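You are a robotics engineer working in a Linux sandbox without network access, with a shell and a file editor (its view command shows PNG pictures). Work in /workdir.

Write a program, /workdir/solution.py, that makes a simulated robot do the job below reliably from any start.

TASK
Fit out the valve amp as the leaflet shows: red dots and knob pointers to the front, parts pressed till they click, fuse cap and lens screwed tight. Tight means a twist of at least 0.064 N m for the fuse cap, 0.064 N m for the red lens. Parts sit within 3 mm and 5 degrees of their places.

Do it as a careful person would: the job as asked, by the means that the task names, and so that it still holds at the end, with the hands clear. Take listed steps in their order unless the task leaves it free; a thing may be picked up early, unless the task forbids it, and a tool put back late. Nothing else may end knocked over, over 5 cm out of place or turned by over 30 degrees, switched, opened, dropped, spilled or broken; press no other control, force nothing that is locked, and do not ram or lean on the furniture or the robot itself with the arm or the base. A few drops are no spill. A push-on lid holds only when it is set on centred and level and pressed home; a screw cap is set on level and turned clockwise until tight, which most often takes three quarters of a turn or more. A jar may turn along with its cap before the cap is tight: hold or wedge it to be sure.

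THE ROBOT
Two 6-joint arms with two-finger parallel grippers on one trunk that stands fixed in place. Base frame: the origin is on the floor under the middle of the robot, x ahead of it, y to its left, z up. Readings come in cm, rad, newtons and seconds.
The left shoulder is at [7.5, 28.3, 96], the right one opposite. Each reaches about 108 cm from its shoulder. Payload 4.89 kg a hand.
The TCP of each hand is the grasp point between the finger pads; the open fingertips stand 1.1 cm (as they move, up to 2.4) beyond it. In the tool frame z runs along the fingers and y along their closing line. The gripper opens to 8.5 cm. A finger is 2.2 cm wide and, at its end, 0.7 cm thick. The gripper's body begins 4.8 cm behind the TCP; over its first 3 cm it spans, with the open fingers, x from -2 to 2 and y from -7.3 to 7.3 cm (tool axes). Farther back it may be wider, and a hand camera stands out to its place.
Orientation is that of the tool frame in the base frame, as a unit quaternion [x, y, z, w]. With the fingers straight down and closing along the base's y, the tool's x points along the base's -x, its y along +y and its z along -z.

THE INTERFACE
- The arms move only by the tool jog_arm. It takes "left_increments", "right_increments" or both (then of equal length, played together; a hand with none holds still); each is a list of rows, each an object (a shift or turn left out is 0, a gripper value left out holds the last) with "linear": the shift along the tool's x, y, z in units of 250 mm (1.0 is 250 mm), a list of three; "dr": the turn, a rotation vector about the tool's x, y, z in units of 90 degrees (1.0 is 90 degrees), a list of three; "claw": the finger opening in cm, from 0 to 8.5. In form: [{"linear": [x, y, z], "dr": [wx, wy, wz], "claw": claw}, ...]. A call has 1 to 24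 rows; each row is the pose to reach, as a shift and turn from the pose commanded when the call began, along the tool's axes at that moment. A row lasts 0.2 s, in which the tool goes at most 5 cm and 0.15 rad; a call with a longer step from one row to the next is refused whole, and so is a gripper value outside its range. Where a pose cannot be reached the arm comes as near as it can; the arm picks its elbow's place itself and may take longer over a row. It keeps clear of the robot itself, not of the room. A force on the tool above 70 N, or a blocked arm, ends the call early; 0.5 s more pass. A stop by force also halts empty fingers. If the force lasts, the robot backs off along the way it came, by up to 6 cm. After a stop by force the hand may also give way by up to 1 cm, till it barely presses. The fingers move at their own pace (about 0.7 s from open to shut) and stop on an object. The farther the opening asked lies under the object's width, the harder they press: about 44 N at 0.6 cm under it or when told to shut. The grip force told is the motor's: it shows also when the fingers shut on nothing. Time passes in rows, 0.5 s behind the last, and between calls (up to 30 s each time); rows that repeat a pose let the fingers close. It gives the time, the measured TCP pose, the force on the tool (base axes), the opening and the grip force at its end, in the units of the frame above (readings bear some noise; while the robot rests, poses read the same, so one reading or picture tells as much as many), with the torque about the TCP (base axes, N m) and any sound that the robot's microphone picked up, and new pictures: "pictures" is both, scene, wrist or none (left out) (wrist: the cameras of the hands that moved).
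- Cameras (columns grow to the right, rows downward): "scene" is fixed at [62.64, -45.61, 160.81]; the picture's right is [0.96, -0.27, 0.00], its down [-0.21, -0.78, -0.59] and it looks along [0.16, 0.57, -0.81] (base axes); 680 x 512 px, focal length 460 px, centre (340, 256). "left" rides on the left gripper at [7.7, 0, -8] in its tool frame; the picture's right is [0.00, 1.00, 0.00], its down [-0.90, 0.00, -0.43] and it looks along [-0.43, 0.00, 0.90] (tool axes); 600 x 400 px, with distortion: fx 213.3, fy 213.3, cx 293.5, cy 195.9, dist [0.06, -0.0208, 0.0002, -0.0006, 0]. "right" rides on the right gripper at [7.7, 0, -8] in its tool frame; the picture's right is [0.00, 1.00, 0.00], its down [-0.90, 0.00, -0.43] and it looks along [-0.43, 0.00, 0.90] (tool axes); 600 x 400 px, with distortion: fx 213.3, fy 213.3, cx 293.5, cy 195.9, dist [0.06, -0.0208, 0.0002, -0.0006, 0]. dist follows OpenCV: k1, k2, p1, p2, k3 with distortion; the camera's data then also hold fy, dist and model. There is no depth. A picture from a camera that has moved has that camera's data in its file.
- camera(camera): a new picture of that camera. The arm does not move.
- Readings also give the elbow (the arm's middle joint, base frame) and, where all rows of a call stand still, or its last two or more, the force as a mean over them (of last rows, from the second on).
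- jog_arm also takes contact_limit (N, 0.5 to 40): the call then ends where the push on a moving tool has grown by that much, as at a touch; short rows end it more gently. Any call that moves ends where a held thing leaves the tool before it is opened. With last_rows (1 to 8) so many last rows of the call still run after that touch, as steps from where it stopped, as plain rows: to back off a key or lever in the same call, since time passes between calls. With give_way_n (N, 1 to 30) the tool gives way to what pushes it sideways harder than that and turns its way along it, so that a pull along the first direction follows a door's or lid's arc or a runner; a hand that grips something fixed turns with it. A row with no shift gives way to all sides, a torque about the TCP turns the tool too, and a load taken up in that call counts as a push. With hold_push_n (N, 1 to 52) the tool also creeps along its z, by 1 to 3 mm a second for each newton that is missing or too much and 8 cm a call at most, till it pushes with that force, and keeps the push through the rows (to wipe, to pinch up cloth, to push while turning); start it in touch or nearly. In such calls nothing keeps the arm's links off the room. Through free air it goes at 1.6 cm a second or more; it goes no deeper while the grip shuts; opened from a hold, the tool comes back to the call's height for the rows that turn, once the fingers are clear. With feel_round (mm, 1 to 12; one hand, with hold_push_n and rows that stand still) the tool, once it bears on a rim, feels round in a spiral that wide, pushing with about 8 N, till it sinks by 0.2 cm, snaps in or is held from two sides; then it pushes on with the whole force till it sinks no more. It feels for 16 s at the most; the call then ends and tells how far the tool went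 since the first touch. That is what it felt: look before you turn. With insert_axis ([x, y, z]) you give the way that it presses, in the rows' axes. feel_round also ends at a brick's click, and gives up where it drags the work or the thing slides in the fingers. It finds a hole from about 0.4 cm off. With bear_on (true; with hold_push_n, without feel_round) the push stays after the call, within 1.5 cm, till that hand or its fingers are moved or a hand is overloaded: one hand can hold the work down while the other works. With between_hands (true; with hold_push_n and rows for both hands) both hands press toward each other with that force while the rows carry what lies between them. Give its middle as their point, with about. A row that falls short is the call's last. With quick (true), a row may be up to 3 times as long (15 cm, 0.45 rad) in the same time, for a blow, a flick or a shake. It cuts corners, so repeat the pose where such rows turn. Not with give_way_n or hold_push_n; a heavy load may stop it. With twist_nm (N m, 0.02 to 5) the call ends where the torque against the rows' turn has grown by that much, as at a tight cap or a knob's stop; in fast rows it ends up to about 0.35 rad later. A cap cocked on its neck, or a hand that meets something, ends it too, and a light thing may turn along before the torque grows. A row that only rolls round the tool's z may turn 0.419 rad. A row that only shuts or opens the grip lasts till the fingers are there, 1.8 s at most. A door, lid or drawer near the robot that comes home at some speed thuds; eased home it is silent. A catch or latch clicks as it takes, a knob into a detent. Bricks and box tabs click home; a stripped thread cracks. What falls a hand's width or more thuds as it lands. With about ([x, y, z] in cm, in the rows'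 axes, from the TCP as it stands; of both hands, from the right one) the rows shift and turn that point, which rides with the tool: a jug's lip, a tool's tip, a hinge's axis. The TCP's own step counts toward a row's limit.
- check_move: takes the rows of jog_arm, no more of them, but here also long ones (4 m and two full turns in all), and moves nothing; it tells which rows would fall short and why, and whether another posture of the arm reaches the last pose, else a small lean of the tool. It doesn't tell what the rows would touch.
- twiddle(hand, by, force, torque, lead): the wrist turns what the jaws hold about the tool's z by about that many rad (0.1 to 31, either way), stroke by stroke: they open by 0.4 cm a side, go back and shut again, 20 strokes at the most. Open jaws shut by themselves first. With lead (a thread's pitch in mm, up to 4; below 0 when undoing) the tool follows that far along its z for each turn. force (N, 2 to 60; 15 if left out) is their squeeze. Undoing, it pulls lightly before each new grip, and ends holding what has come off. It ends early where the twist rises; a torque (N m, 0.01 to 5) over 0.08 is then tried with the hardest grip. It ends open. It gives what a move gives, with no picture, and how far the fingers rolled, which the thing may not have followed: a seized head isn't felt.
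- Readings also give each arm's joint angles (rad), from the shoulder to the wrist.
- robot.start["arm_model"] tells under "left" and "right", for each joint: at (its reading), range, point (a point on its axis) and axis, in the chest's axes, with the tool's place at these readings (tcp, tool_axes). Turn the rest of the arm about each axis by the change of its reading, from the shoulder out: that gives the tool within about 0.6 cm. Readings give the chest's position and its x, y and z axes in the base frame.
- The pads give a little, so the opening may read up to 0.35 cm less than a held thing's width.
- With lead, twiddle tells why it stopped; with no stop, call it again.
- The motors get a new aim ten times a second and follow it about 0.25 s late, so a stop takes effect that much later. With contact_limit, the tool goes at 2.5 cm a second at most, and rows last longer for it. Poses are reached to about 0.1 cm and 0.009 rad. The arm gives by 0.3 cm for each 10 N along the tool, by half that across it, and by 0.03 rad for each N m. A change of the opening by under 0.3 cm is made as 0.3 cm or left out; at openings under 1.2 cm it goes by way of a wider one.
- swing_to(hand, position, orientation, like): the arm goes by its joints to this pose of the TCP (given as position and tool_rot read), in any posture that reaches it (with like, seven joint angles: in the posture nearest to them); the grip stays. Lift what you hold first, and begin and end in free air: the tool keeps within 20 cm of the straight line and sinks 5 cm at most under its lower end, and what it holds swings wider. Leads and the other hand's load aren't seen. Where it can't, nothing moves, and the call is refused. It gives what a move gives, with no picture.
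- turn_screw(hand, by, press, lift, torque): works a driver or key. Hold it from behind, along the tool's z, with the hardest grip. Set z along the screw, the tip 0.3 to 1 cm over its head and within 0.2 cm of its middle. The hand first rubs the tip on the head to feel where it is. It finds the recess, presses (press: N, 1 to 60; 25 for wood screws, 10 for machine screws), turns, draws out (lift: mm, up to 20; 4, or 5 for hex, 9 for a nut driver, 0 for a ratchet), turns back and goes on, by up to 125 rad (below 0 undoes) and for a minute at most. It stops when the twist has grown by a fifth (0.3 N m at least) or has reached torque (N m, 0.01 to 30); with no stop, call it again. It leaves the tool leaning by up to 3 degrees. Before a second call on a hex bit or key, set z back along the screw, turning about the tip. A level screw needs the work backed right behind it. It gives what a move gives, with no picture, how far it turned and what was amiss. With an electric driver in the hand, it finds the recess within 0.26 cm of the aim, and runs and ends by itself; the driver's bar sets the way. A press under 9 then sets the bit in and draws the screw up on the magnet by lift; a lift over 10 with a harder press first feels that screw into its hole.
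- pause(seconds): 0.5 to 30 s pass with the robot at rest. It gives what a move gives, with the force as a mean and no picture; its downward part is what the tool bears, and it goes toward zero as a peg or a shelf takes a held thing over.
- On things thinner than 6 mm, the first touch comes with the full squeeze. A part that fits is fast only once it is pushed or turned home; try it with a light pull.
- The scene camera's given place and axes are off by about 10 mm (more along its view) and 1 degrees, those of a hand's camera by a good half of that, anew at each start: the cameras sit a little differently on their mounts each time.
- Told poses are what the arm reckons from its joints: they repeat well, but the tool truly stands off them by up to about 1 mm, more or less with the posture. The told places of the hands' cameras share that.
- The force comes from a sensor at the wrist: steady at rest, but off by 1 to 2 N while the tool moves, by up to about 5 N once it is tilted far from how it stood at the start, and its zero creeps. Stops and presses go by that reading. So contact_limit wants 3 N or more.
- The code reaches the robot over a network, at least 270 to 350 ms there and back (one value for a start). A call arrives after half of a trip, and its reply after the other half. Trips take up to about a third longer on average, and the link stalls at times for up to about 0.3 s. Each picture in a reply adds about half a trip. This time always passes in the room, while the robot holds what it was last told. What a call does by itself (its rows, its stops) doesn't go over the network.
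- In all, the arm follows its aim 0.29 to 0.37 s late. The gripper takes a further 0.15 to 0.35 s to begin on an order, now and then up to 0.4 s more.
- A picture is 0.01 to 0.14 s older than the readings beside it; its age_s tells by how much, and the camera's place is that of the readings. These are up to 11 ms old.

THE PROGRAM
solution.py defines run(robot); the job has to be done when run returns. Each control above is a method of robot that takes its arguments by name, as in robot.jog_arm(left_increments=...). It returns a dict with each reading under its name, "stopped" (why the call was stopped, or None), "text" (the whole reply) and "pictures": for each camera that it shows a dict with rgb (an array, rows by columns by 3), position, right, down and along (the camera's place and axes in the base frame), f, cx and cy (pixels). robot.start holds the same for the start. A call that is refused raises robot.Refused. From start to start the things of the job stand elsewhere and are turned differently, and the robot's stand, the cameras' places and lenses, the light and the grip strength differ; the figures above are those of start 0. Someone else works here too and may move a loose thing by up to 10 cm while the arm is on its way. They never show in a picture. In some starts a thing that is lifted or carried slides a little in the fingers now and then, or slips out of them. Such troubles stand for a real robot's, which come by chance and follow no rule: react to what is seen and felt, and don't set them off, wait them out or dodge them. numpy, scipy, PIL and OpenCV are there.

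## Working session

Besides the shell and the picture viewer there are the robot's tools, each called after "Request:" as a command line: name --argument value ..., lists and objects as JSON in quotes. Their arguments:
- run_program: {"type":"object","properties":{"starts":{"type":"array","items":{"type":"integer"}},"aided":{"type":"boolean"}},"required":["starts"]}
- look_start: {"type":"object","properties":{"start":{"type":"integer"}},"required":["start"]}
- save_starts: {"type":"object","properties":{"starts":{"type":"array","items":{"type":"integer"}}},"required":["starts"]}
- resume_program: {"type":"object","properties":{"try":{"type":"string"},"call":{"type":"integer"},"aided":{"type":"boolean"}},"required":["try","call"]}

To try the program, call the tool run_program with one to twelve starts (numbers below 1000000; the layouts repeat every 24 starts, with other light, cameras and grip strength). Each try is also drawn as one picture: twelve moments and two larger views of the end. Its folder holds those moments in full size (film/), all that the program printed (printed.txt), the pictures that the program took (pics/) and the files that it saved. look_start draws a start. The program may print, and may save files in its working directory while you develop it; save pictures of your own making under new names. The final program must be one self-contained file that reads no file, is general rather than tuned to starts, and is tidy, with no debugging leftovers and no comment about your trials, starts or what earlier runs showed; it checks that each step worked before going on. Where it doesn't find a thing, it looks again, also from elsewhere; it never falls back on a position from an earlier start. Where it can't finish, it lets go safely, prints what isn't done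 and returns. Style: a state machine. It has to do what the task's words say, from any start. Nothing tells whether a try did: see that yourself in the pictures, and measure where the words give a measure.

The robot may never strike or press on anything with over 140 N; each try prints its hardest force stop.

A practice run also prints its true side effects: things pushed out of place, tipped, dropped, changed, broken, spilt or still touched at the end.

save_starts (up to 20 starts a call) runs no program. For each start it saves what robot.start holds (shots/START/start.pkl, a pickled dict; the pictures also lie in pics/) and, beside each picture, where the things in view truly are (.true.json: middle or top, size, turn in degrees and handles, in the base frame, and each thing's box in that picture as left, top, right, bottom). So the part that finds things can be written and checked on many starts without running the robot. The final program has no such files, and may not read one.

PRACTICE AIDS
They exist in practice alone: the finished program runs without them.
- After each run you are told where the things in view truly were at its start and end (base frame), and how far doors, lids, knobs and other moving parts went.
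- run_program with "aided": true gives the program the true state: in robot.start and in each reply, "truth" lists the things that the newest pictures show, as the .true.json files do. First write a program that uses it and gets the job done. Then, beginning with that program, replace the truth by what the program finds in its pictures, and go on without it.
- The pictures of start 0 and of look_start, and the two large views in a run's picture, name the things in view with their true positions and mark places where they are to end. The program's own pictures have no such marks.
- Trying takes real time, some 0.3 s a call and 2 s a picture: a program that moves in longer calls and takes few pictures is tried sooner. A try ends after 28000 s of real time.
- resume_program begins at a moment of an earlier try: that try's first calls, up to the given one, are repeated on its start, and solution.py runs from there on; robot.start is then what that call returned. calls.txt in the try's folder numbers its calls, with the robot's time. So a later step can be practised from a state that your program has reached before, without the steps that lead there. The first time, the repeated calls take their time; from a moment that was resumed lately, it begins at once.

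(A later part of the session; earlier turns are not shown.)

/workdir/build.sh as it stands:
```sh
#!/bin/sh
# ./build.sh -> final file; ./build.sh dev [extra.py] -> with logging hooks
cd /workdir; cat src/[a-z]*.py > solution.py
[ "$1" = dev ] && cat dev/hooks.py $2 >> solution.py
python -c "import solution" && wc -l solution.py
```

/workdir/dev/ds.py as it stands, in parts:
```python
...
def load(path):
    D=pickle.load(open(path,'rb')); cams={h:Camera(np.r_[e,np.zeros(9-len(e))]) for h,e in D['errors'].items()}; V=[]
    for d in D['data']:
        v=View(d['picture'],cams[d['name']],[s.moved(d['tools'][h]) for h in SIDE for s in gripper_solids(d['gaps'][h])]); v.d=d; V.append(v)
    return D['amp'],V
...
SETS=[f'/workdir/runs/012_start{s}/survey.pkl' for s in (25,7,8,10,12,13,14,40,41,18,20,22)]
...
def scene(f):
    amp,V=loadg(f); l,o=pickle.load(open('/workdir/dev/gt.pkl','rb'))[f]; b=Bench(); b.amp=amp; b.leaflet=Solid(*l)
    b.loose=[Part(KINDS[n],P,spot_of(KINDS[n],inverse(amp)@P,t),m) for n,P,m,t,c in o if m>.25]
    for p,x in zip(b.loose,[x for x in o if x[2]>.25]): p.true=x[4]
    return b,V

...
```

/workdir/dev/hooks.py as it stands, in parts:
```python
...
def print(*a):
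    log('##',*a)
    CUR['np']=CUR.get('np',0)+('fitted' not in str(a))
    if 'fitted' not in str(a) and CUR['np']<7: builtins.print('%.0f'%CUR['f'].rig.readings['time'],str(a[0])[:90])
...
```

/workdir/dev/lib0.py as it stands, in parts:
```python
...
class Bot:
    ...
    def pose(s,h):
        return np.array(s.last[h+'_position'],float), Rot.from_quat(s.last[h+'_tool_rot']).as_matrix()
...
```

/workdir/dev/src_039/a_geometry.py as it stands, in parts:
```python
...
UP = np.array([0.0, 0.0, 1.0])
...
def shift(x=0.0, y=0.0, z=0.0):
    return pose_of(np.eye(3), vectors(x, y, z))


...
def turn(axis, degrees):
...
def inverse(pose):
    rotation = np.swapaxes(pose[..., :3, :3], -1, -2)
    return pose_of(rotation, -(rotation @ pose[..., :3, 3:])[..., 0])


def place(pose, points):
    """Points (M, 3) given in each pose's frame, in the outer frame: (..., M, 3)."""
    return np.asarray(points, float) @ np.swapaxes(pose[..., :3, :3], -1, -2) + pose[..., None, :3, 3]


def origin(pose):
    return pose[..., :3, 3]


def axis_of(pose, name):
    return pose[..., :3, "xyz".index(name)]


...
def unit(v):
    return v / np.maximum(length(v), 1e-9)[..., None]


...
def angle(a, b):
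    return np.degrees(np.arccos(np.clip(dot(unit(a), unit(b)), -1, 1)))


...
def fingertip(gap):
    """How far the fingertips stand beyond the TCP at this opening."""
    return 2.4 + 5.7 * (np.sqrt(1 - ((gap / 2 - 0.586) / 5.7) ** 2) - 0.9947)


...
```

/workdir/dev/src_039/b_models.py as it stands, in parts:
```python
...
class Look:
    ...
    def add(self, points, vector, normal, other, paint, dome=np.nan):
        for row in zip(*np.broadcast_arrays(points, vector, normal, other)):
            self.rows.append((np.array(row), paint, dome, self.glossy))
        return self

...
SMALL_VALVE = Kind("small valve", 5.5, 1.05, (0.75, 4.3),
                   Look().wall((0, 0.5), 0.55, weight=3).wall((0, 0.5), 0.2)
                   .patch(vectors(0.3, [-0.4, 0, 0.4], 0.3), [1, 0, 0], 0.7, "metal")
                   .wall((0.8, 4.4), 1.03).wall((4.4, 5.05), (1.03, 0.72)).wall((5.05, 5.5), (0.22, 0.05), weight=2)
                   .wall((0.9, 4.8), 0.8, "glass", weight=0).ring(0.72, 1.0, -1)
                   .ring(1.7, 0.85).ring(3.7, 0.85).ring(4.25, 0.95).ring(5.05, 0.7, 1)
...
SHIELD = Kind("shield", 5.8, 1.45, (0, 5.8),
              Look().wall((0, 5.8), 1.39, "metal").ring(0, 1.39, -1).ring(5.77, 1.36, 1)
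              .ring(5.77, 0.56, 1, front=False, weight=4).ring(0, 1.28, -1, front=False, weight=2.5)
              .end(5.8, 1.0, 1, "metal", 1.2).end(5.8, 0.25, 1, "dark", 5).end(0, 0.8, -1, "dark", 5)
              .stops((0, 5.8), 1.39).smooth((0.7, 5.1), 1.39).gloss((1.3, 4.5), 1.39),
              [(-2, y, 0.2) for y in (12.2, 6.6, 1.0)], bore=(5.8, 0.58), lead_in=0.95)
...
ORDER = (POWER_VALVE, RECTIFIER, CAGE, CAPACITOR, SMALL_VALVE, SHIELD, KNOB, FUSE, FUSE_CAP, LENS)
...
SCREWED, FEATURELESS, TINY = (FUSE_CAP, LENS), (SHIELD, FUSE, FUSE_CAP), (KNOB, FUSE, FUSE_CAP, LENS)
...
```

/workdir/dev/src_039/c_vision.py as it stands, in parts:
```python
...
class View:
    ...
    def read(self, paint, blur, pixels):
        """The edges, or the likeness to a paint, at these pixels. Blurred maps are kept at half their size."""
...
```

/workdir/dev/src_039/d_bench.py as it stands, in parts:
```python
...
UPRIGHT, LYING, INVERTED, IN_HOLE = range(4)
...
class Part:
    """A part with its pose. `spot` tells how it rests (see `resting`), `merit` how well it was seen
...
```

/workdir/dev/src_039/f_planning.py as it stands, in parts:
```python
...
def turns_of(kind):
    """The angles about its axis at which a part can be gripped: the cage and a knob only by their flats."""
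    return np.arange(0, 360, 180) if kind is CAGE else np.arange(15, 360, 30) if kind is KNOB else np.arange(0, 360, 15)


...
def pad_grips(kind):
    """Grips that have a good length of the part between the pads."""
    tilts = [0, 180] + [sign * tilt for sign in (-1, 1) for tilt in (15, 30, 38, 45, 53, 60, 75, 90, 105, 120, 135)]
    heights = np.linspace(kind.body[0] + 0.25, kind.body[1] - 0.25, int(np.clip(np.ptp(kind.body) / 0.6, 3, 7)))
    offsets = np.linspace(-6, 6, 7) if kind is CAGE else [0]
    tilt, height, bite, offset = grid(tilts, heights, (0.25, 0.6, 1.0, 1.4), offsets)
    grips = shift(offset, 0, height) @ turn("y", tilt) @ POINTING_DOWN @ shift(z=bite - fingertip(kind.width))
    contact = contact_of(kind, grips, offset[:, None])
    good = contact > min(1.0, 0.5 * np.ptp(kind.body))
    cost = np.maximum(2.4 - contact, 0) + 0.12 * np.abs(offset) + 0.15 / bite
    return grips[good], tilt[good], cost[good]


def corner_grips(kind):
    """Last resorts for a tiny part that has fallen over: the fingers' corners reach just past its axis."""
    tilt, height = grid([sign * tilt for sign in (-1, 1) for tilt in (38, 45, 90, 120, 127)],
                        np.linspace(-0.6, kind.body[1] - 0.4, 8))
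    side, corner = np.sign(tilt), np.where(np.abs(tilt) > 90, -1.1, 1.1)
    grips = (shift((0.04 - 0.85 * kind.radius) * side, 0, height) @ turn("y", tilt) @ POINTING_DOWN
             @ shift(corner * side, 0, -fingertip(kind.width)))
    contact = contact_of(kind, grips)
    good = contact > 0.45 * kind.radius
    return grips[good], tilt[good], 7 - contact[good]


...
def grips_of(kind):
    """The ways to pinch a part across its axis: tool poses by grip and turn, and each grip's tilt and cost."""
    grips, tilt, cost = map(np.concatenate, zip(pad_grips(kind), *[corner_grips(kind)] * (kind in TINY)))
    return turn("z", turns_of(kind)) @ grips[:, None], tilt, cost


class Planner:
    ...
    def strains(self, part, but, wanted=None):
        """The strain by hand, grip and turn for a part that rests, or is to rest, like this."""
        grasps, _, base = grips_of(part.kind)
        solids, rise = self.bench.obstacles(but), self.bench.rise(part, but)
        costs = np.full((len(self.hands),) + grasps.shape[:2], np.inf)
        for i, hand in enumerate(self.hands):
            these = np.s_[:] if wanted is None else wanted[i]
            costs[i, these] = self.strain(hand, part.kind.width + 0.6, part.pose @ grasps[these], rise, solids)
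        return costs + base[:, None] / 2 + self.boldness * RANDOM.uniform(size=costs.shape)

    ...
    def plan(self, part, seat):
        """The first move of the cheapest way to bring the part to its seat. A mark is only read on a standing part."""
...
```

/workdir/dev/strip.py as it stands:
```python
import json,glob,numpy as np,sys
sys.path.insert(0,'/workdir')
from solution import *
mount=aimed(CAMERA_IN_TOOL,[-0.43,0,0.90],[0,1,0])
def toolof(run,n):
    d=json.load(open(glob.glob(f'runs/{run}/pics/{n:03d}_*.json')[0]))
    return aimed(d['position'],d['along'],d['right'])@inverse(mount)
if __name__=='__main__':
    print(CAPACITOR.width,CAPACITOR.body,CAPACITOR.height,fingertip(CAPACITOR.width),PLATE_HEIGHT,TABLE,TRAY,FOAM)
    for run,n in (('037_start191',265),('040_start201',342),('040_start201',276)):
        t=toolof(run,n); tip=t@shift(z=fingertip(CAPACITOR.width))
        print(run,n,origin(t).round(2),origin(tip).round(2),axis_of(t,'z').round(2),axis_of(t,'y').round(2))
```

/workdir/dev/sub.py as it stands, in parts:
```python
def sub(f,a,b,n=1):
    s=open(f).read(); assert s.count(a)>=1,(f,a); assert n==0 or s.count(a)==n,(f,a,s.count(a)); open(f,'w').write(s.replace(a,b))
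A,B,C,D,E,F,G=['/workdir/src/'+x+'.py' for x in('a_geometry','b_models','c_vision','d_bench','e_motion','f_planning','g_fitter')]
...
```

```bash
cd /workdir && cat dev/hooks.py | head -70; python - <<'E'
import json,glob,numpy as np
seen={}
for f in sorted(glob.glob('shots/*/pics/*.true.json')):
    s=int(f.split('/')[1]); d=json.load(open(f))
    L=d if isinstance(d,list) else d.get('things',d)
    for t in L:
        if 'capacitor' in t['name'] or 'shield' in t['name'] or 'amp' in t['name'] or 'small' in t['name']:
            seen.setdefault(s%24,set()).add((t['name'],tuple(np.round(t.get('middle',t.get('top')),0))))
print(list(seen.items())[0])
E
```

```text
# ======== dev hooks
import resource,pickle,time,traceback,builtins
LOG=open('log.txt','w'); CUR={}; SHOTS=[]; np.set_printoptions(precision=2,suppress=True,linewidth=200)
def log(*a): builtins.print('%4.0f'%CUR['f'].rig.readings['time'] if CUR else '',*a,file=LOG,flush=True)
def print(*a):
    log('##',*a)
    CUR['np']=CUR.get('np',0)+('fitted' not in str(a))
    if 'fitted' not in str(a) and CUR['np']<7: builtins.print('%.0f'%CUR['f'].rig.readings['time'],str(a[0])[:90])
NAMES={'power valve':'black power valve','rectifier':'brown rectifier valve','capacitor':'can capacitor','small valve':'small valve','shield':'valve shield','knob':'cream knob','fuse':'mains fuse','fuse cap':'fuse cap','lens':'red lens','cage':'valve guard'}
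def terr(p):
    T=[t for t in CUR.get('truth') or [] if t['name']==NAMES[p.kind.name]]
    if not T: return ''
    t=min(T,key=lambda t:length(p.middle-t['centre'])); s='ERR%s tilt%s'%(p.middle-t['centre'],t['tilt'])
    return s+(' yaw%.1f'%wrap(heading(axis_of(p.pose,'x'))-t['yaw']+90) if p.kind.mark and t['tilt']<20 else '')
def desc(p): return '%s %s m%.2f %s'%(p.kind.name,p.spot.round(1) if p.spot is not None else 'seat',p.merit,terr(p))
def patch(cls,name,after):
    f=getattr(cls,name)
    def g(self,*a,**k):
        r=f(self,*a,**k); after(self,r,*a,**k); return r
    g.__name__=name; setattr(cls,name,g)
def _call(rig,r,control,**k):
    if r.get('truth'): CUR['truth']=r['truth']
    h=k.get('camera') or ('left' if 'left_increments' in k else 'right')
    if control=='camera':
        pic=dict(r['pictures'][h]); pic['rgb']=cv2.imencode('.jpg',pic['rgb'],[1,93])[1]; f=CUR['f']
        SHOTS.append(dict(name=h,picture=pic,truth=r.get('truth'),tools={x:rig.tool(x) for x in SIDE},gaps={x:rig.gap(x) for x in SIDE},time=rig.readings['time'],state=CUR.get('state'),amp=f.bench.amp,
            held=rig.held.get(h) and (rig.held[h].kind.name,rig.held[h].pose),part=f.part and (f.part.kind.name,f.part.pose,f.part.spot),
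            loose=[(p.kind.name,p.pose,p.spot) for p in f.bench.loose],fitted=[(p.kind.name,p.pose) for p in f.bench.fitted]))
    elif r['stopped'] or r.get('heard') not in (None,'snap') or 'hold_push_n' in k:
        f=CUR['f']; o={x:y for x,y in k.items() if 'incr' not in x and x!='insert_axis'}
        log('   call',*o.values(),'F',rig.force(h),'M%.3f'%r[h+'_moment'][2],'gap',r[h+'_finger_gap'],'over%.2f'%f.height_over_target() if rig.held[h] else '',r.get('heard') or '',str(r['stopped']).split(': ')[-1][:28],*[l[-22:] for l in r['text'].split('\n') if 'first touch' in l])
patch(Rig,'call',_call)
patch(Fitter,'examine',lambda f,r,h,p:log('  exam',h[0],len(r),desc(p)))
patch(Fitter,'read_mark',lambda f,r,h,p,v:log('  mark',len(v),terr(p)))
_fm=find_mark
def find_mark(*a):
    r=_fm(*a); CUR['mark']=r; return r
patch(Fitter,'follow_mark',lambda f,r,v:log('  held mark',np.array(CUR.get('mark',0)),terr(f.held)))
patch(Fitter,'follow_slip',lambda f,r,v:(f.plan.target.spot is None and f.held.kind.mark) or log('  held',terr(f.held)))
patch(Fitter,'felt_at',lambda f,r,h:log('  FELT',h,terr(f.held)))
patch(Rig,'twist',lambda g,r,h:CUR.setdefault('tw',[]).append('%.3f'%r))
patch(Fitter,'tighten',lambda f,r:log('  tighten',*CUR.pop('tw'),r.__name__,'turned%.0f'%f.turned,terr(f.held)))
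patch(Fitter,'start_thread',lambda f,r:log('  rolls',f.strokes.first,f.strokes.last))
patch(Strokes,'follow',lambda s,r,a,T,F:log('   stroke %.0f'%CUR['f'].turned,F,(origin(T)-origin(s.centre)).round(2)))
patch(Fitter,'take_stock',lambda f,r:log('  stock',*['%s%.0f'%(p.kind.name[:3],100*p.merit) for p in f.bench.loose],*[desc(p) for p in f.bench.loose if p.stance not in (IN_HOLE,UPRIGHT)][:0]))
patch(Fitter,'survey',lambda f,r:log('  amp',origin(f.bench.amp),heading(axis_of(f.bench.amp,'x')).round(2),f.planner.hands,bool(f.bench.leaflet)))
def _plan(f,r):
    if r==f.pick: P=f.plan; log('  plan %.1f'%P.cost,P.hand,'tilt%.0f lean%.0f'%(angle(axis_of(P.grasp,'z'),-UP),angle(axis_of(f.part.pose@P.grasp,'z'),-UP)),'tip%.1f'%place(P.grasp,[(0,0,fingertip(P.width))])[0,2],'w',P.width,'->',P.target.spot)
patch(Fitter,'inspect',_plan)
patch(Rig,'nudge',lambda g,r,h,w:CUR.setdefault('n',[]).append('%.0f@%.2f'%(g.force(h)[2] if abs(w[2])>.09 else length(g.force(h)[:2]),CUR['f'].height_over_target() if g.held[h] else g.tool(h)[2,3])))
patch(Rig,'press',lambda g,r,h,*a:log('   press',*CUR.pop('n',[]),'click' if g.clicked else ''))
patch(Rig,'nudge',lambda g,r,h,w:CUR.setdefault('side',[]).append('%.1f'%dot(g.force(h),axis_of(g.tool(h),'y'))))
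patch(Rig,'is_hemmed_in',lambda g,r,h,*a:log('   hemmed',*CUR.pop('n',[]),r,*CUR.pop('side')[-4:]))
for n in 'find_amp survey look_around take_stock choose inspect pick lift carry line_up enter set_down press_home press_on_top screw release recover'.split():
    def mk(n,f):
        def g(self): CUR['state']=n; return f(self)
        g.__name__=n; return g
    setattr(Fitter,n,mk(n,getattr(Fitter,n)))
def run(robot):
    f=CUR['f']=Fitter(robot); globals().get('setup',lambda f:0)(f)
    try: f.run()
    except Exception: builtins.print(traceback.format_exc()[-700:]); log(traceback.format_exc())
    builtins.print('END notes',CUR.get('np',0),'fitted',len(f.bench.fitted),'t',f.rig.readings['time'],'cpu%.0f'%time.process_time(),'MB',resource.getrusage(0).ru_maxrss//1024)
    pickle.dump(dict(data=SHOTS,amp=f.bench.amp,errors={h:c.error for h,c in f.rig.cameras.items()},greys={h:c.grey for h,c in f.rig.cameras.items()},leaflet=f.bench.leaflet and (f.bench.leaflet.pose,f.bench.leaflet.half)),open('shots.pkl','wb'))AttributeError: 'NoneType' object has no attribute 'rint'

The above exception was the direct cause of the following exception:

Traceback (most recent call last):
  File "<stdin>", line 8, in <module>
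TypeError: loop of ufunc does not support argument 0 of type NoneType which has no callable rint method
```

```bash
cd /workdir; grep -n "def find_slip" -A42 src/c_vision.py | cut -d- -f2-; for d in runs/03[0-7]_* runs/040_*; do grep -h "has slid\|about to slip\|has slipped\|left the tool" $d/printed.txt | sed "s|^|${d#runs/} |" | cut -c1-90; done
```

```text
366:def find_slip(kind, held, before, now):
    """The pose in the tool's frame of a part that was gripped at `held`, from the hand's views then and now.

    It is looked for tipped, lower down and farther out of the fingers; None means that it has stayed in place."""
    pixels, points = surface_points(before, kind.solid.moved(before.tool @ held), 0.2)
    own = np.flatnonzero(np.min([solid.distance(points) for solid in before.screens], 0) > 0.15)
    own = own[::max(len(own) // 3000, 2)]
    pattern, points = sample(before.texture, pixels[own]), place(inverse(before.tool), points[own])
    evidence = Evidence(now, [])

    def slips(rows):
        return shift(*rows[:, :3].T) @ shift(z=1.2) @ turn("y", rows[:, 3]) @ shift(z=-1.2)

    def merit(rows):
        moved = place(now.tool @ slips(rows), points)
        found = sample(now.texture, now.project(moved)) * evidence.shows(moved)[..., None]
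        alike = (pattern * found).sum((1, 2)) / np.sqrt((pattern ** 2).sum() * (found ** 2).sum((1, 2)) + 1e-6)
        doubt = np.log1p((rows[:, 3] / 4) ** 2 + (rows[:, 1] / 0.1) ** 2)
        return 0.8 * alike + judge(kind, now.tool @ slips(rows) @ held, [evidence]) - 0.02 * doubt

    ways = [0] + [np.arctan2(-view.tool[2, 0], -view.tool[2, 2]) for view in (before, now)]
    starts = [np.zeros(4)]
    for least in np.arange(0, 2.1, 0.5):
        tilts = np.arange(-18, 19, 6 if least else 1.5)
        far, way, tilt = grid(least + np.arange(5) / 10, np.linspace(min(ways), max(ways), 9), tilts)
        rows = np.unique(vectors(far * np.sin(way), 0, far * np.cos(way), tilt).round(1), axis=0)
        starts.append(rows[in_batches(merit, rows, 60).argmax()])
    rows, merits = climb(lambda rows: in_batches(merit, rows, 60), starts, [0.05, 0.03, 0.06, 1], 4)
    best = rows[merits.argmax()] * [1, 0, 1, 1]
    poses = slips(np.array([0 * best, best])) @ held
    bias = max(np.diff(judge(kind, before.tool @ poses, [Evidence(before, [])]))[0], 0)
    moved = length(np.subtract(*place(poses, kind.balls[:, :3]))).mean()
    if (kind is CAGE and moved > 0.18) or (moved > 0.3 and merits.max() > merits[0] + 0.07 + bias):
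        return poses[1]


def bore_shows(kind, pose, evidence):
    """Above 0 if the pictures show the bore where this pose has it, below 0 if they show none there."""
    height, radius = kind.bore
    ring = outward(np.arange(0, 360, 45))
    rings = place(pose, np.r_[radius / 2 * ring, (radius + kind.radius) / 2 * ring] + height * UP)
    total, weights = 0.0, 0.1
    for one in evidence:
030_start148 172 the power valve has slid in the fingers
030_start148 225 the power valve has slid in the fingers
030_start148 350 the cage has slid in the fingers
030_start160 708 the capacitor has slid in the fingers
031_start163 505 the capacitor has slid in the fingers
032_start167 493 the capacitor has slid in the fingers
032_start171 346 the cage has slid in the fingers
032_start171 1985 screw: the lens has slipped
035_start176 519 the capacitor has slid in the fingers
036_start182 the capacitor has slid in the fingers
036_start182 the capacitor has slid in the fingers
036_start182 carry: the right arm did not get through: stopped in row 5 (right hand): the 
036_start184 the capacitor is about to slip out
037_start189 the capacitor has slid in the fingers
037_start191 carry: the left arm did not get through: stopped in row 3 (left hand): the he
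037_start192 the rectifier is about to slip out
037_start192 the cage has slid in the fingers
037_start193 the small valve has slid in the fingers
037_start194 the cage has slid in the fingers
040_start198 the cage has slid in the fingers
040_start198 carry: the left arm did not get through: stopped in row 5 (left hand): the he
040_start199 the small valve has slid in the fingers
040_start199 carry: the right arm did not get through: stopped in row 12 (right hand): the
040_start201 the rectifier is about to slip out
040_start201 carry: the left arm did not get through: stopped in row 5 (left hand): the he
```

```bash
cd /workdir && export OMP_NUM_THREADS=1 && python - <<'E'
exec(open('dev/strip.py').read().split("if __name__")[0])
print(SHIELD.width,SHIELD.body,fingertip(SHIELD.width),SMALL_VALVE.width)
for run in ['036_start182','036_start184','037_start189','037_start191']+[f'040_start{n}' for n in (196,197,198,199,200,201,202,217)]:
    out=[]
    for f in sorted(glob.glob(f'runs/{run}/pics/*.json'),key=lambda p:int(p.split('/')[-1].split('_')[0])):
        n=int(f.split('/')[-1].split('_')[0])
        if n==0: continue
        t=toolof(run,n); tip=t@shift(z=2.36)
        low=place(tip,[(1.1,0,0),(-1.1,0,0)])[:,2].min()
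        lean=angle(axis_of(t,'z'),-UP)
        if low<76 and lean>25: out.append('%d%s(%.0f,%.0f) %.2f/%.0f'%(n,f[-6:-5] if 0 else f.split('_')[-1][0],*origin(tip)[:2],low,lean))
    print(run[-3:],' | '.join(out))
E
```

```text
2.9 (0, 5.8) 2.364347378516786 2.1
182 618r(74,-21) 74.65/61 | 678r(90,-25) 74.57/61 | 711r(90,-25) 74.60/61 | 771r(71,-27) 75.09/33
184 287r(37,-83) 74.72/45 | 309r(37,-83) 74.87/43 | 375r(88,-13) 74.38/45 | 566r(86,-30) 75.79/60 | 605r(47,-76) 74.95/26 | 663r(41,-90) 74.22/60
189 533r(103,-13) 74.35/31 | 564l(72,-15) 74.86/52 | 659l(73,50) 75.55/53
191 265l(68,43) 74.64/32 | 426l(83,48) 75.80/45
196 393l(80,41) 75.71/38 | 624r(85,-26) 74.59/60 | 696r(85,-25) 74.58/61
197 251l(69,62) 74.29/44 | 320l(82,64) 74.91/33 | 485r(68,-9) 74.69/54 | 568r(70,-6) 74.74/30
198 401l(84,53) 74.82/33 | 475l(76,43) 75.85/45 | 647r(93,-31) 74.58/34 | 709l(66,-19) 75.09/33 | 798l(67,-25) 74.84/52
199 266l(67,28) 75.92/38 | 369l(65,48) 74.26/45 | 541l(67,37) 75.07/45 | 619r(85,-24) 74.86/31 | 725r(67,-29) 74.80/52 | 758r(68,-19) 75.47/62 | 829r(105,-22) 74.21/46
200 275l(80,59) 74.22/36 | 341l(71,58) 74.03/36 | 526r(73,-15) 74.63/54 | 590l(72,-20) 74.83/52 | 656l(72,-21) 75.11/34
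201 276l(70,57) 74.34/44 | 342l(62,40) 74.85/34
202 286l(80,54) 74.79/33 | 458r(69,-21) 74.49/61 | 492r(85,-13) 74.74/53 | 554r(85,-26) 74.76/52
217 341l(78,59) 74.46/30 | 482l(70,41) 75.28/37 | 571r(90,-8) 74.52/56 | 637l(72,-22) 74.78/52 | 702l(72,-22) 74.87/53
```

```bash
cd /workdir && sed -n 286,308p src/g_fitter.py; cat dev/plantest.py; cat dev/chains.py; grep -n "grips_of" src/*.py; nproc
```

```text
    def pick(self):
        rig, hand, part, plan = self.rig, self.hand, self.part, self.plan
        tool = part.pose @ plan.grasp
        opening = self.planner.opening(plan.width, tool, part)
        part.misses += 1
        rig.travel(hand, tool @ shift(z=-BACK_OFF), opening)
        evidence = self.bench.evidence([rig.still_view(hand)], part)
        in_sight = evidence[0].shows(part.balls[:, :3]).mean() > 0.5
        if in_sight and part.misses == 1 and judge(part.kind, part.pose[None], evidence, 1.5)[0] < 0.05:
            raise Setback(f"the {part.kind.name} does not show at its place")
        reply = rig.slide(hand, tool, 0.5, contact_limit=7)
        short = length(origin(rig.tool(hand)) - origin(tool))
        if short < 0.35:
            if not reply["stopped"]:
                rig.settle(hand, tool)
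            rig.grip(hand, max(plan.width - 0.8, 0))
            if self.holds_firmly():
                return self.lift
            rig.grip(hand, opening)
        rig.slide(hand, tool @ shift(z=-BACK_OFF))
        raise Setback(f"missed the {part.kind.name}" if short < 0.35 else f"touched something at the {part.kind.name}")

exec(open('dev/ds.py').read())
from multiprocessing import Pool
class FakeRig(Rig):
    def __init__(s,b,tools):
        class R: start={}
        Rig.__init__(s,R,b)
        for h in SIDE: s.setp(h,tools[h]); s.readings[h+'_finger_gap']=8.5
    def setp(s,h,T): s.readings[h+'_tool_rot']=Rotation.from_matrix(T[:3,:3]).as_quat(); s.readings[h+'_position']=origin(T)
    def fly(s,h,g,c=None):
        try: s.route(h,g,c)
        except Setback: s.bad.append(s.tag+h[0])
        s.setp(h,g)
def job(f):
    b,V=scene(f); b.unseen=None; T=truths(V); out=[]; pl=Planner(b); t0=time.time()
    m0=__import__('resource').getrusage(0).ru_maxrss//1024
    rig=FakeRig(b,V[-1].d['tools']); rig.bad=[]; rig.tag='0'
    for p in b.loose:
        if p.kind.mark and p.stance!=LYING:
            t=[t for t in T if np.allclose(t['centre'],p.true)][0]; p.pose=p.pose@turn('z',t['yaw']-90-heading(axis_of(p.pose,'x'))); p.marked=True
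    for kind in ORDER:
        for s in kind.seats:
            seat=b.seat(kind,s); C=[p for p in b.loose if p.kind is kind]
            p=max(C,key=lambda p:np.isfinite(pl.strains(p,p)).mean()); txt=kind.name[:3]+' '
            for k in range(4):
                P=pl.plan(p,seat)
                if np.isinf(P.cost): P=pl.rescue(p); txt+='RESCUE'
                if np.isinf(P.cost): txt+='FAIL'; break
                txt+='%s%d'%(P.hand[0],round(angle(axis_of(P.grasp,'z'),-UP)))+('(%.0f)'%P.cost if P.cost>6 and k==0 else '')
                h=P.hand; rig.bad=[]; tool=p.pose@P.grasp; rig.tag='!pick'; rig.readings[h+'_finger_gap']=P.width+1.4
                rig.travel(h,tool@shift(z=-BACK_OFF),P.width+1.4); rise=b.rise(p,p); b.loose.remove(p); rig.readings[h+'_finger_gap']=P.width
                rig.held[h]=replace(p,pose=inverse(P.grasp)); rig.setp(h,shift(z=rise)@tool); rig.tag='!carry'
                rig.travel(h,shift(z=b.rise(P.target))@P.target.pose@P.grasp); rig.held[h]=None; rig.setp(h,P.target.pose@P.grasp@shift(z=-BACK_OFF)); txt+=''.join(rig.bad)
                b.loose.append(p)
                if P.target.spot is None: break
                txt+='>%s%.0f,%.0f>'%('ULIH'[int(P.target.stance)],*P.target.spot[:2])
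                b.loose.remove(p); p=P.target; p.marked=bool(kind.mark) and p.stance!=LYING; b.loose.append(p)
            b.loose.remove(p); b.fitted.append(Part(kind,inverse(b.amp)@seat.pose))
            if '>' in txt or 'FAIL' in txt or '(' in txt or '!' in txt or not txt.endswith(('l0','r0')): out.append(txt)
    return f[-18:-11]+' %.0fs %dMB>%dMB '%(time.time()-t0,m0,__import__('resource').getrusage(0).ru_maxrss//1024)+' | '.join(out)
with Pool(2) as p:
    for r in p.imap(job,[SETS[int(i)] for i in sys.argv[1:]]): print(r,flush=True)
import sys
exec(open('/workdir/dev/lyeval.py').read())
if sys.argv[1]=='old': exec(open('dev/src_035/f_planning.py').read())
b,p,W=setup(LY[29]); D=pickle.load(open('runs/031_start145/shots.pkl','rb')); b.leaflet=Solid(*D['leaflet']); del D
pl=Planner(b); b.loose.remove(p); fitted=b.fitted
CASES=[(SMALL_VALVE,s) for s in ([-9.62,26.24,255],[-11.9,27.4,196],[-5.3,17.6,207],[3,28,0],[-3.8,24.6,270],[-8,-36,20])]+[(CAPACITOR,s) for s in ([-4.3,45.4,340],[-6.5,30,166],[-6.9,24.6,0],[-10.7,44.2,69])]+[(KNOB,[-8,-36,20]),(KNOB,[3,28,100])]
for kind,spot in CASES:
    b.fitted=[q for q in fitted if ORDER.index(q.kind)<ORDER.index(kind)]
    p=b.parts_at(kind,np.array([spot+[1,0,0]],float))[0]; out=[]
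    for _ in range(5):
        b.loose.append(p); P=pl.plan(p,b.seat(kind,kind.seats[-1])); b.loose.remove(p)
        if np.isinf(P.cost): out.append('inf'); break
        p=P.target; out.append('%.1f %s'%(P.cost,p.spot[:4].astype(int).tolist()))
        if p.stance!=LYING: break
    print(kind.name,spot,'|',' | '.join(out),flush=True)
src/f_planning.py:60:def grips_of(kind):
src/f_planning.py:96:        grasps, _, base = grips_of(part.kind)
src/f_planning.py:106:        kind, tilt = seat.kind, grips_of(seat.kind)[1]
src/f_planning.py:121:        return Plan(costs.min(), self.hands[hand], grips_of(kind)[0][grip, start], target, kind.width)
2
```

```bash
cd /workdir && export OMP_NUM_THREADS=1 && cp -r src dev/src_040 && python - <<'E'
exec(open('dev/sub.py').read())
sub(F,"""    return grips[good], tilt[good], cost[good]
""","""    past_axis = bite * np.abs(np.sin(np.radians(tilt))) + 1.1 * np.abs(np.cos(np.radians(tilt)))
    shallowness = np.maximum(min(kind.radius - 0.2, 1.4) - past_axis, 0)
    return grips[good], tilt[good], cost[good], shallowness[good]
""")
sub(F,"""    return grips[good], tilt[good], 7 - contact[good]
""","""    return grips[good], tilt[good], 7 - contact[good], 0 * tilt[good]
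""")
sub(F,'''    """The ways to pinch a part across its axis: tool poses by grip and turn, and each grip's tilt and cost."""
    grips, tilt, cost = map(np.concatenate, zip(pad_grips(kind), *[corner_grips(kind)] * (kind in TINY)))
    return turn("z", turns_of(kind)) @ grips[:, None], tilt, cost
''','''    """The ways to pinch a part across its axis: tool poses by grip and turn, then each grip's tilt, its cost and
    its shallowness, which is what it lacks in reaching down round a lying part."""
    grips, *traits = map(np.concatenate, zip(pad_grips(kind), *[corner_grips(kind)] * (kind in TINY)))
    return turn("z", turns_of(kind)) @ grips[:, None], *traits
''')
sub(F,"""        grasps, _, base = grips_of(part.kind)
""","""        grasps, _, base, shallowness = grips_of(part.kind)
        base = base / 2 + 4 * shallowness * (abs(part.pose[2, 2]) < 0.5)
""")
sub(F,"costs + base[:, None] / 2 + self.boldness","costs + base[:, None] + self.boldness")
E
./build.sh; cat > dev/deep.py <<'E'
import sys
exec(open('dev/ds.py').read())
from multiprocessing import Pool
NEW={k:globals()[k] for k in ('Planner',)}
OLD=dict(globals()); exec(open('dev/src_040/f_planning.py').read(),OLD)
def job(f):
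    lines=[]
    for P_ in (OLD['Planner'],NEW['Planner']):
        b,V=scene(f); b.unseen=None; out=[]; pl=P_(b)
        for kind in ORDER:
            for s in kind.seats:
                seat=b.seat(kind,s); C=[p for p in b.loose if p.kind is kind]
                if not C: continue
                p=max(C,key=lambda p:np.isfinite(pl.strains(p,p)).mean()) if any(p.stance==LYING for p in C) else C[0]; txt=''
                for k in range(4):
                    if p.stance!=LYING: break
                    P=pl.plan(p,seat)
                    if np.isinf(P.cost): txt+='FAIL'; break
                    t=p.pose@P.grasp; d=unit(axis_of(P.grasp,'z')*[1,1,0]); past=(place(P.grasp,[(x,0,fingertip(P.width)) for x in(-1.1,1.1)])@d).max()
                    txt+='%s%.2f/t%d/l%d'%(kind.name[:2],past,round(angle(axis_of(P.grasp,'z'),-UP)),angle(axis_of(t,'z'),-UP))
                    if P.target.spot is None: break
                    txt+='>%s%d'%('ULIH'[int(P.target.stance)],angle(axis_of(P.target.pose@P.grasp,'z'),-UP))
                    b.loose.remove(p); p=P.target; b.loose.append(p)
                b.loose.remove(p); b.fitted.append(Part(kind,inverse(b.amp)@seat.pose))
                if txt: out.append(txt)
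        lines.append(f[-18:-10]+' '+' '.join(out))
    return '\n'.join(lines)
print(len(SETS))
with Pool(2) as p:
    for r in p.imap(job,SETS): print(r,flush=True)
E
time timeout 400 python dev/deep.py
```

```text
2422 solution.py
12
start25/ ca0.86/t53/l37>H52 ca1.07/t60/l32>H59 sm1.14/t53/l28>H52 sh1.24/t38/l53 sh0.25/t90/l15>L0sh1.02/t38/l51 FAIL
start25/ ca0.86/t53/l37>H52 ca1.42/t60/l32>H59 sm1.14/t53/l28>H52 sh1.24/t38/l53 sh1.25/t105/l14>L14sh1.02/t38/l51 FAIL
_start7/ ca1.20/t45/l46>H45 ca1.48/t45/l44>H45 FAIL sh1.07/t60/l30>U59 sh0.60/t90/l2>L0sh1.02/t38/l51 sh0.60/t90/l0>L0sh1.08/t30/l59
_start7/ ca1.48/t45/l46>H45 ca1.48/t45/l44>H45 FAIL sh1.07/t60/l30>U59 sh1.25/t105/l17>L14sh1.02/t38/l51 sh1.25/t105/l15>L14sh1.25/t30/l59
_start8/ ca1.46/t53/l39>H53 ca1.48/t45/l43>H45 sh1.24/t38/l53 sh0.86/t105/l15>L15sh1.24/t38/l52 sh0.86/t105/l16>L15sh1.02/t38/l52
_start8/ ca1.46/t53/l39>H53 ca1.48/t45/l43>H45 sh1.24/t38/l53 sh1.25/t105/l15>L15sh1.24/t38/l52 sh1.25/t105/l16>L15sh1.25/t30/l60
start10/ ca0.77/t60/l34>H59 sh1.25/t30/l60 sh1.24/t38/l52 sh0.25/t90/l15>L0sh1.02/t38/l52
start10/ ca0.77/t60/l34>H59 sh1.25/t30/l60 sh1.24/t38/l52 sh1.25/t105/l16>L15sh1.20/t45/l45
start12/ ca0.77/t60/l34>H59 sh1.07/t60/l29>U59 sh1.08/t30/l60 sh0.60/t90/l0>L0sh1.02/t38/l51
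start12/ ca0.77/t60/l34>H59 sh1.07/t60/l29>U59 sh1.25/t30/l60 sh1.25/t105/l15>L14sh1.20/t45/l45
start13/ ca1.07/t60/l33>H59 ca0.77/t60/l33>H59 sh1.02/t38/l51 sh0.25/t90/l15>L0sh1.02/t38/l52 FAIL
start13/ ca1.14/t53/l40>H52 ca0.77/t60/l33>H59 sh1.02/t38/l51 sh1.25/t105/l16>L15sh1.25/t30/l60 FAIL
start14/ ca0.60/t90/l15>L0ca1.46/t53/l37>H52 ca0.25/t90/l2>L0ca1.20/t45/l45>H45 sh1.25/t30/l60 sh0.60/t90/l0>L0sh1.02/t38/l52 FAIL
start14/ ca0.86/t105/l20>L15ca1.46/t53/l37>H52 ca0.86/t105/l12>L14ca1.48/t45/l45>H45 sh1.25/t30/l60 sh1.25/t105/l14>L14sh1.25/t30/l60 FAIL
start40/ ca1.20/t45/l45>H45 ca0.60/t90/l1>L0ca1.20/t45/l45>H45 sh1.25/t30/l58 sh0.60/t90/l0>L0sh1.24/t38/l52 sh1.07/t60/l29>U59
start40/ ca1.48/t45/l45>H45 ca1.40/t90/l1>L0ca1.48/t45/l45>H45 sh1.25/t30/l58 sh1.25/t75/l14>L14sh1.24/t38/l52 sh1.07/t60/l29>U59
start41/ ca1.48/t45/l44>H45 ca1.48/t45/l44>H45 sh0.77/t60/l32>U59 FAIL
start41/ ca1.48/t45/l44>H45 ca1.48/t45/l44>H45 sh0.86/t53/l38>U53 FAIL
real	6m40.016s
user	0m0.350s
sys	0m0.054s
```

```bash
cd /workdir && pkill -f dev/deep.py; ./build.sh && awk 'length>120' solution.py | wc -l && cp solution.py dev/final_041.py
```

```text
2422 solution.py
0
```

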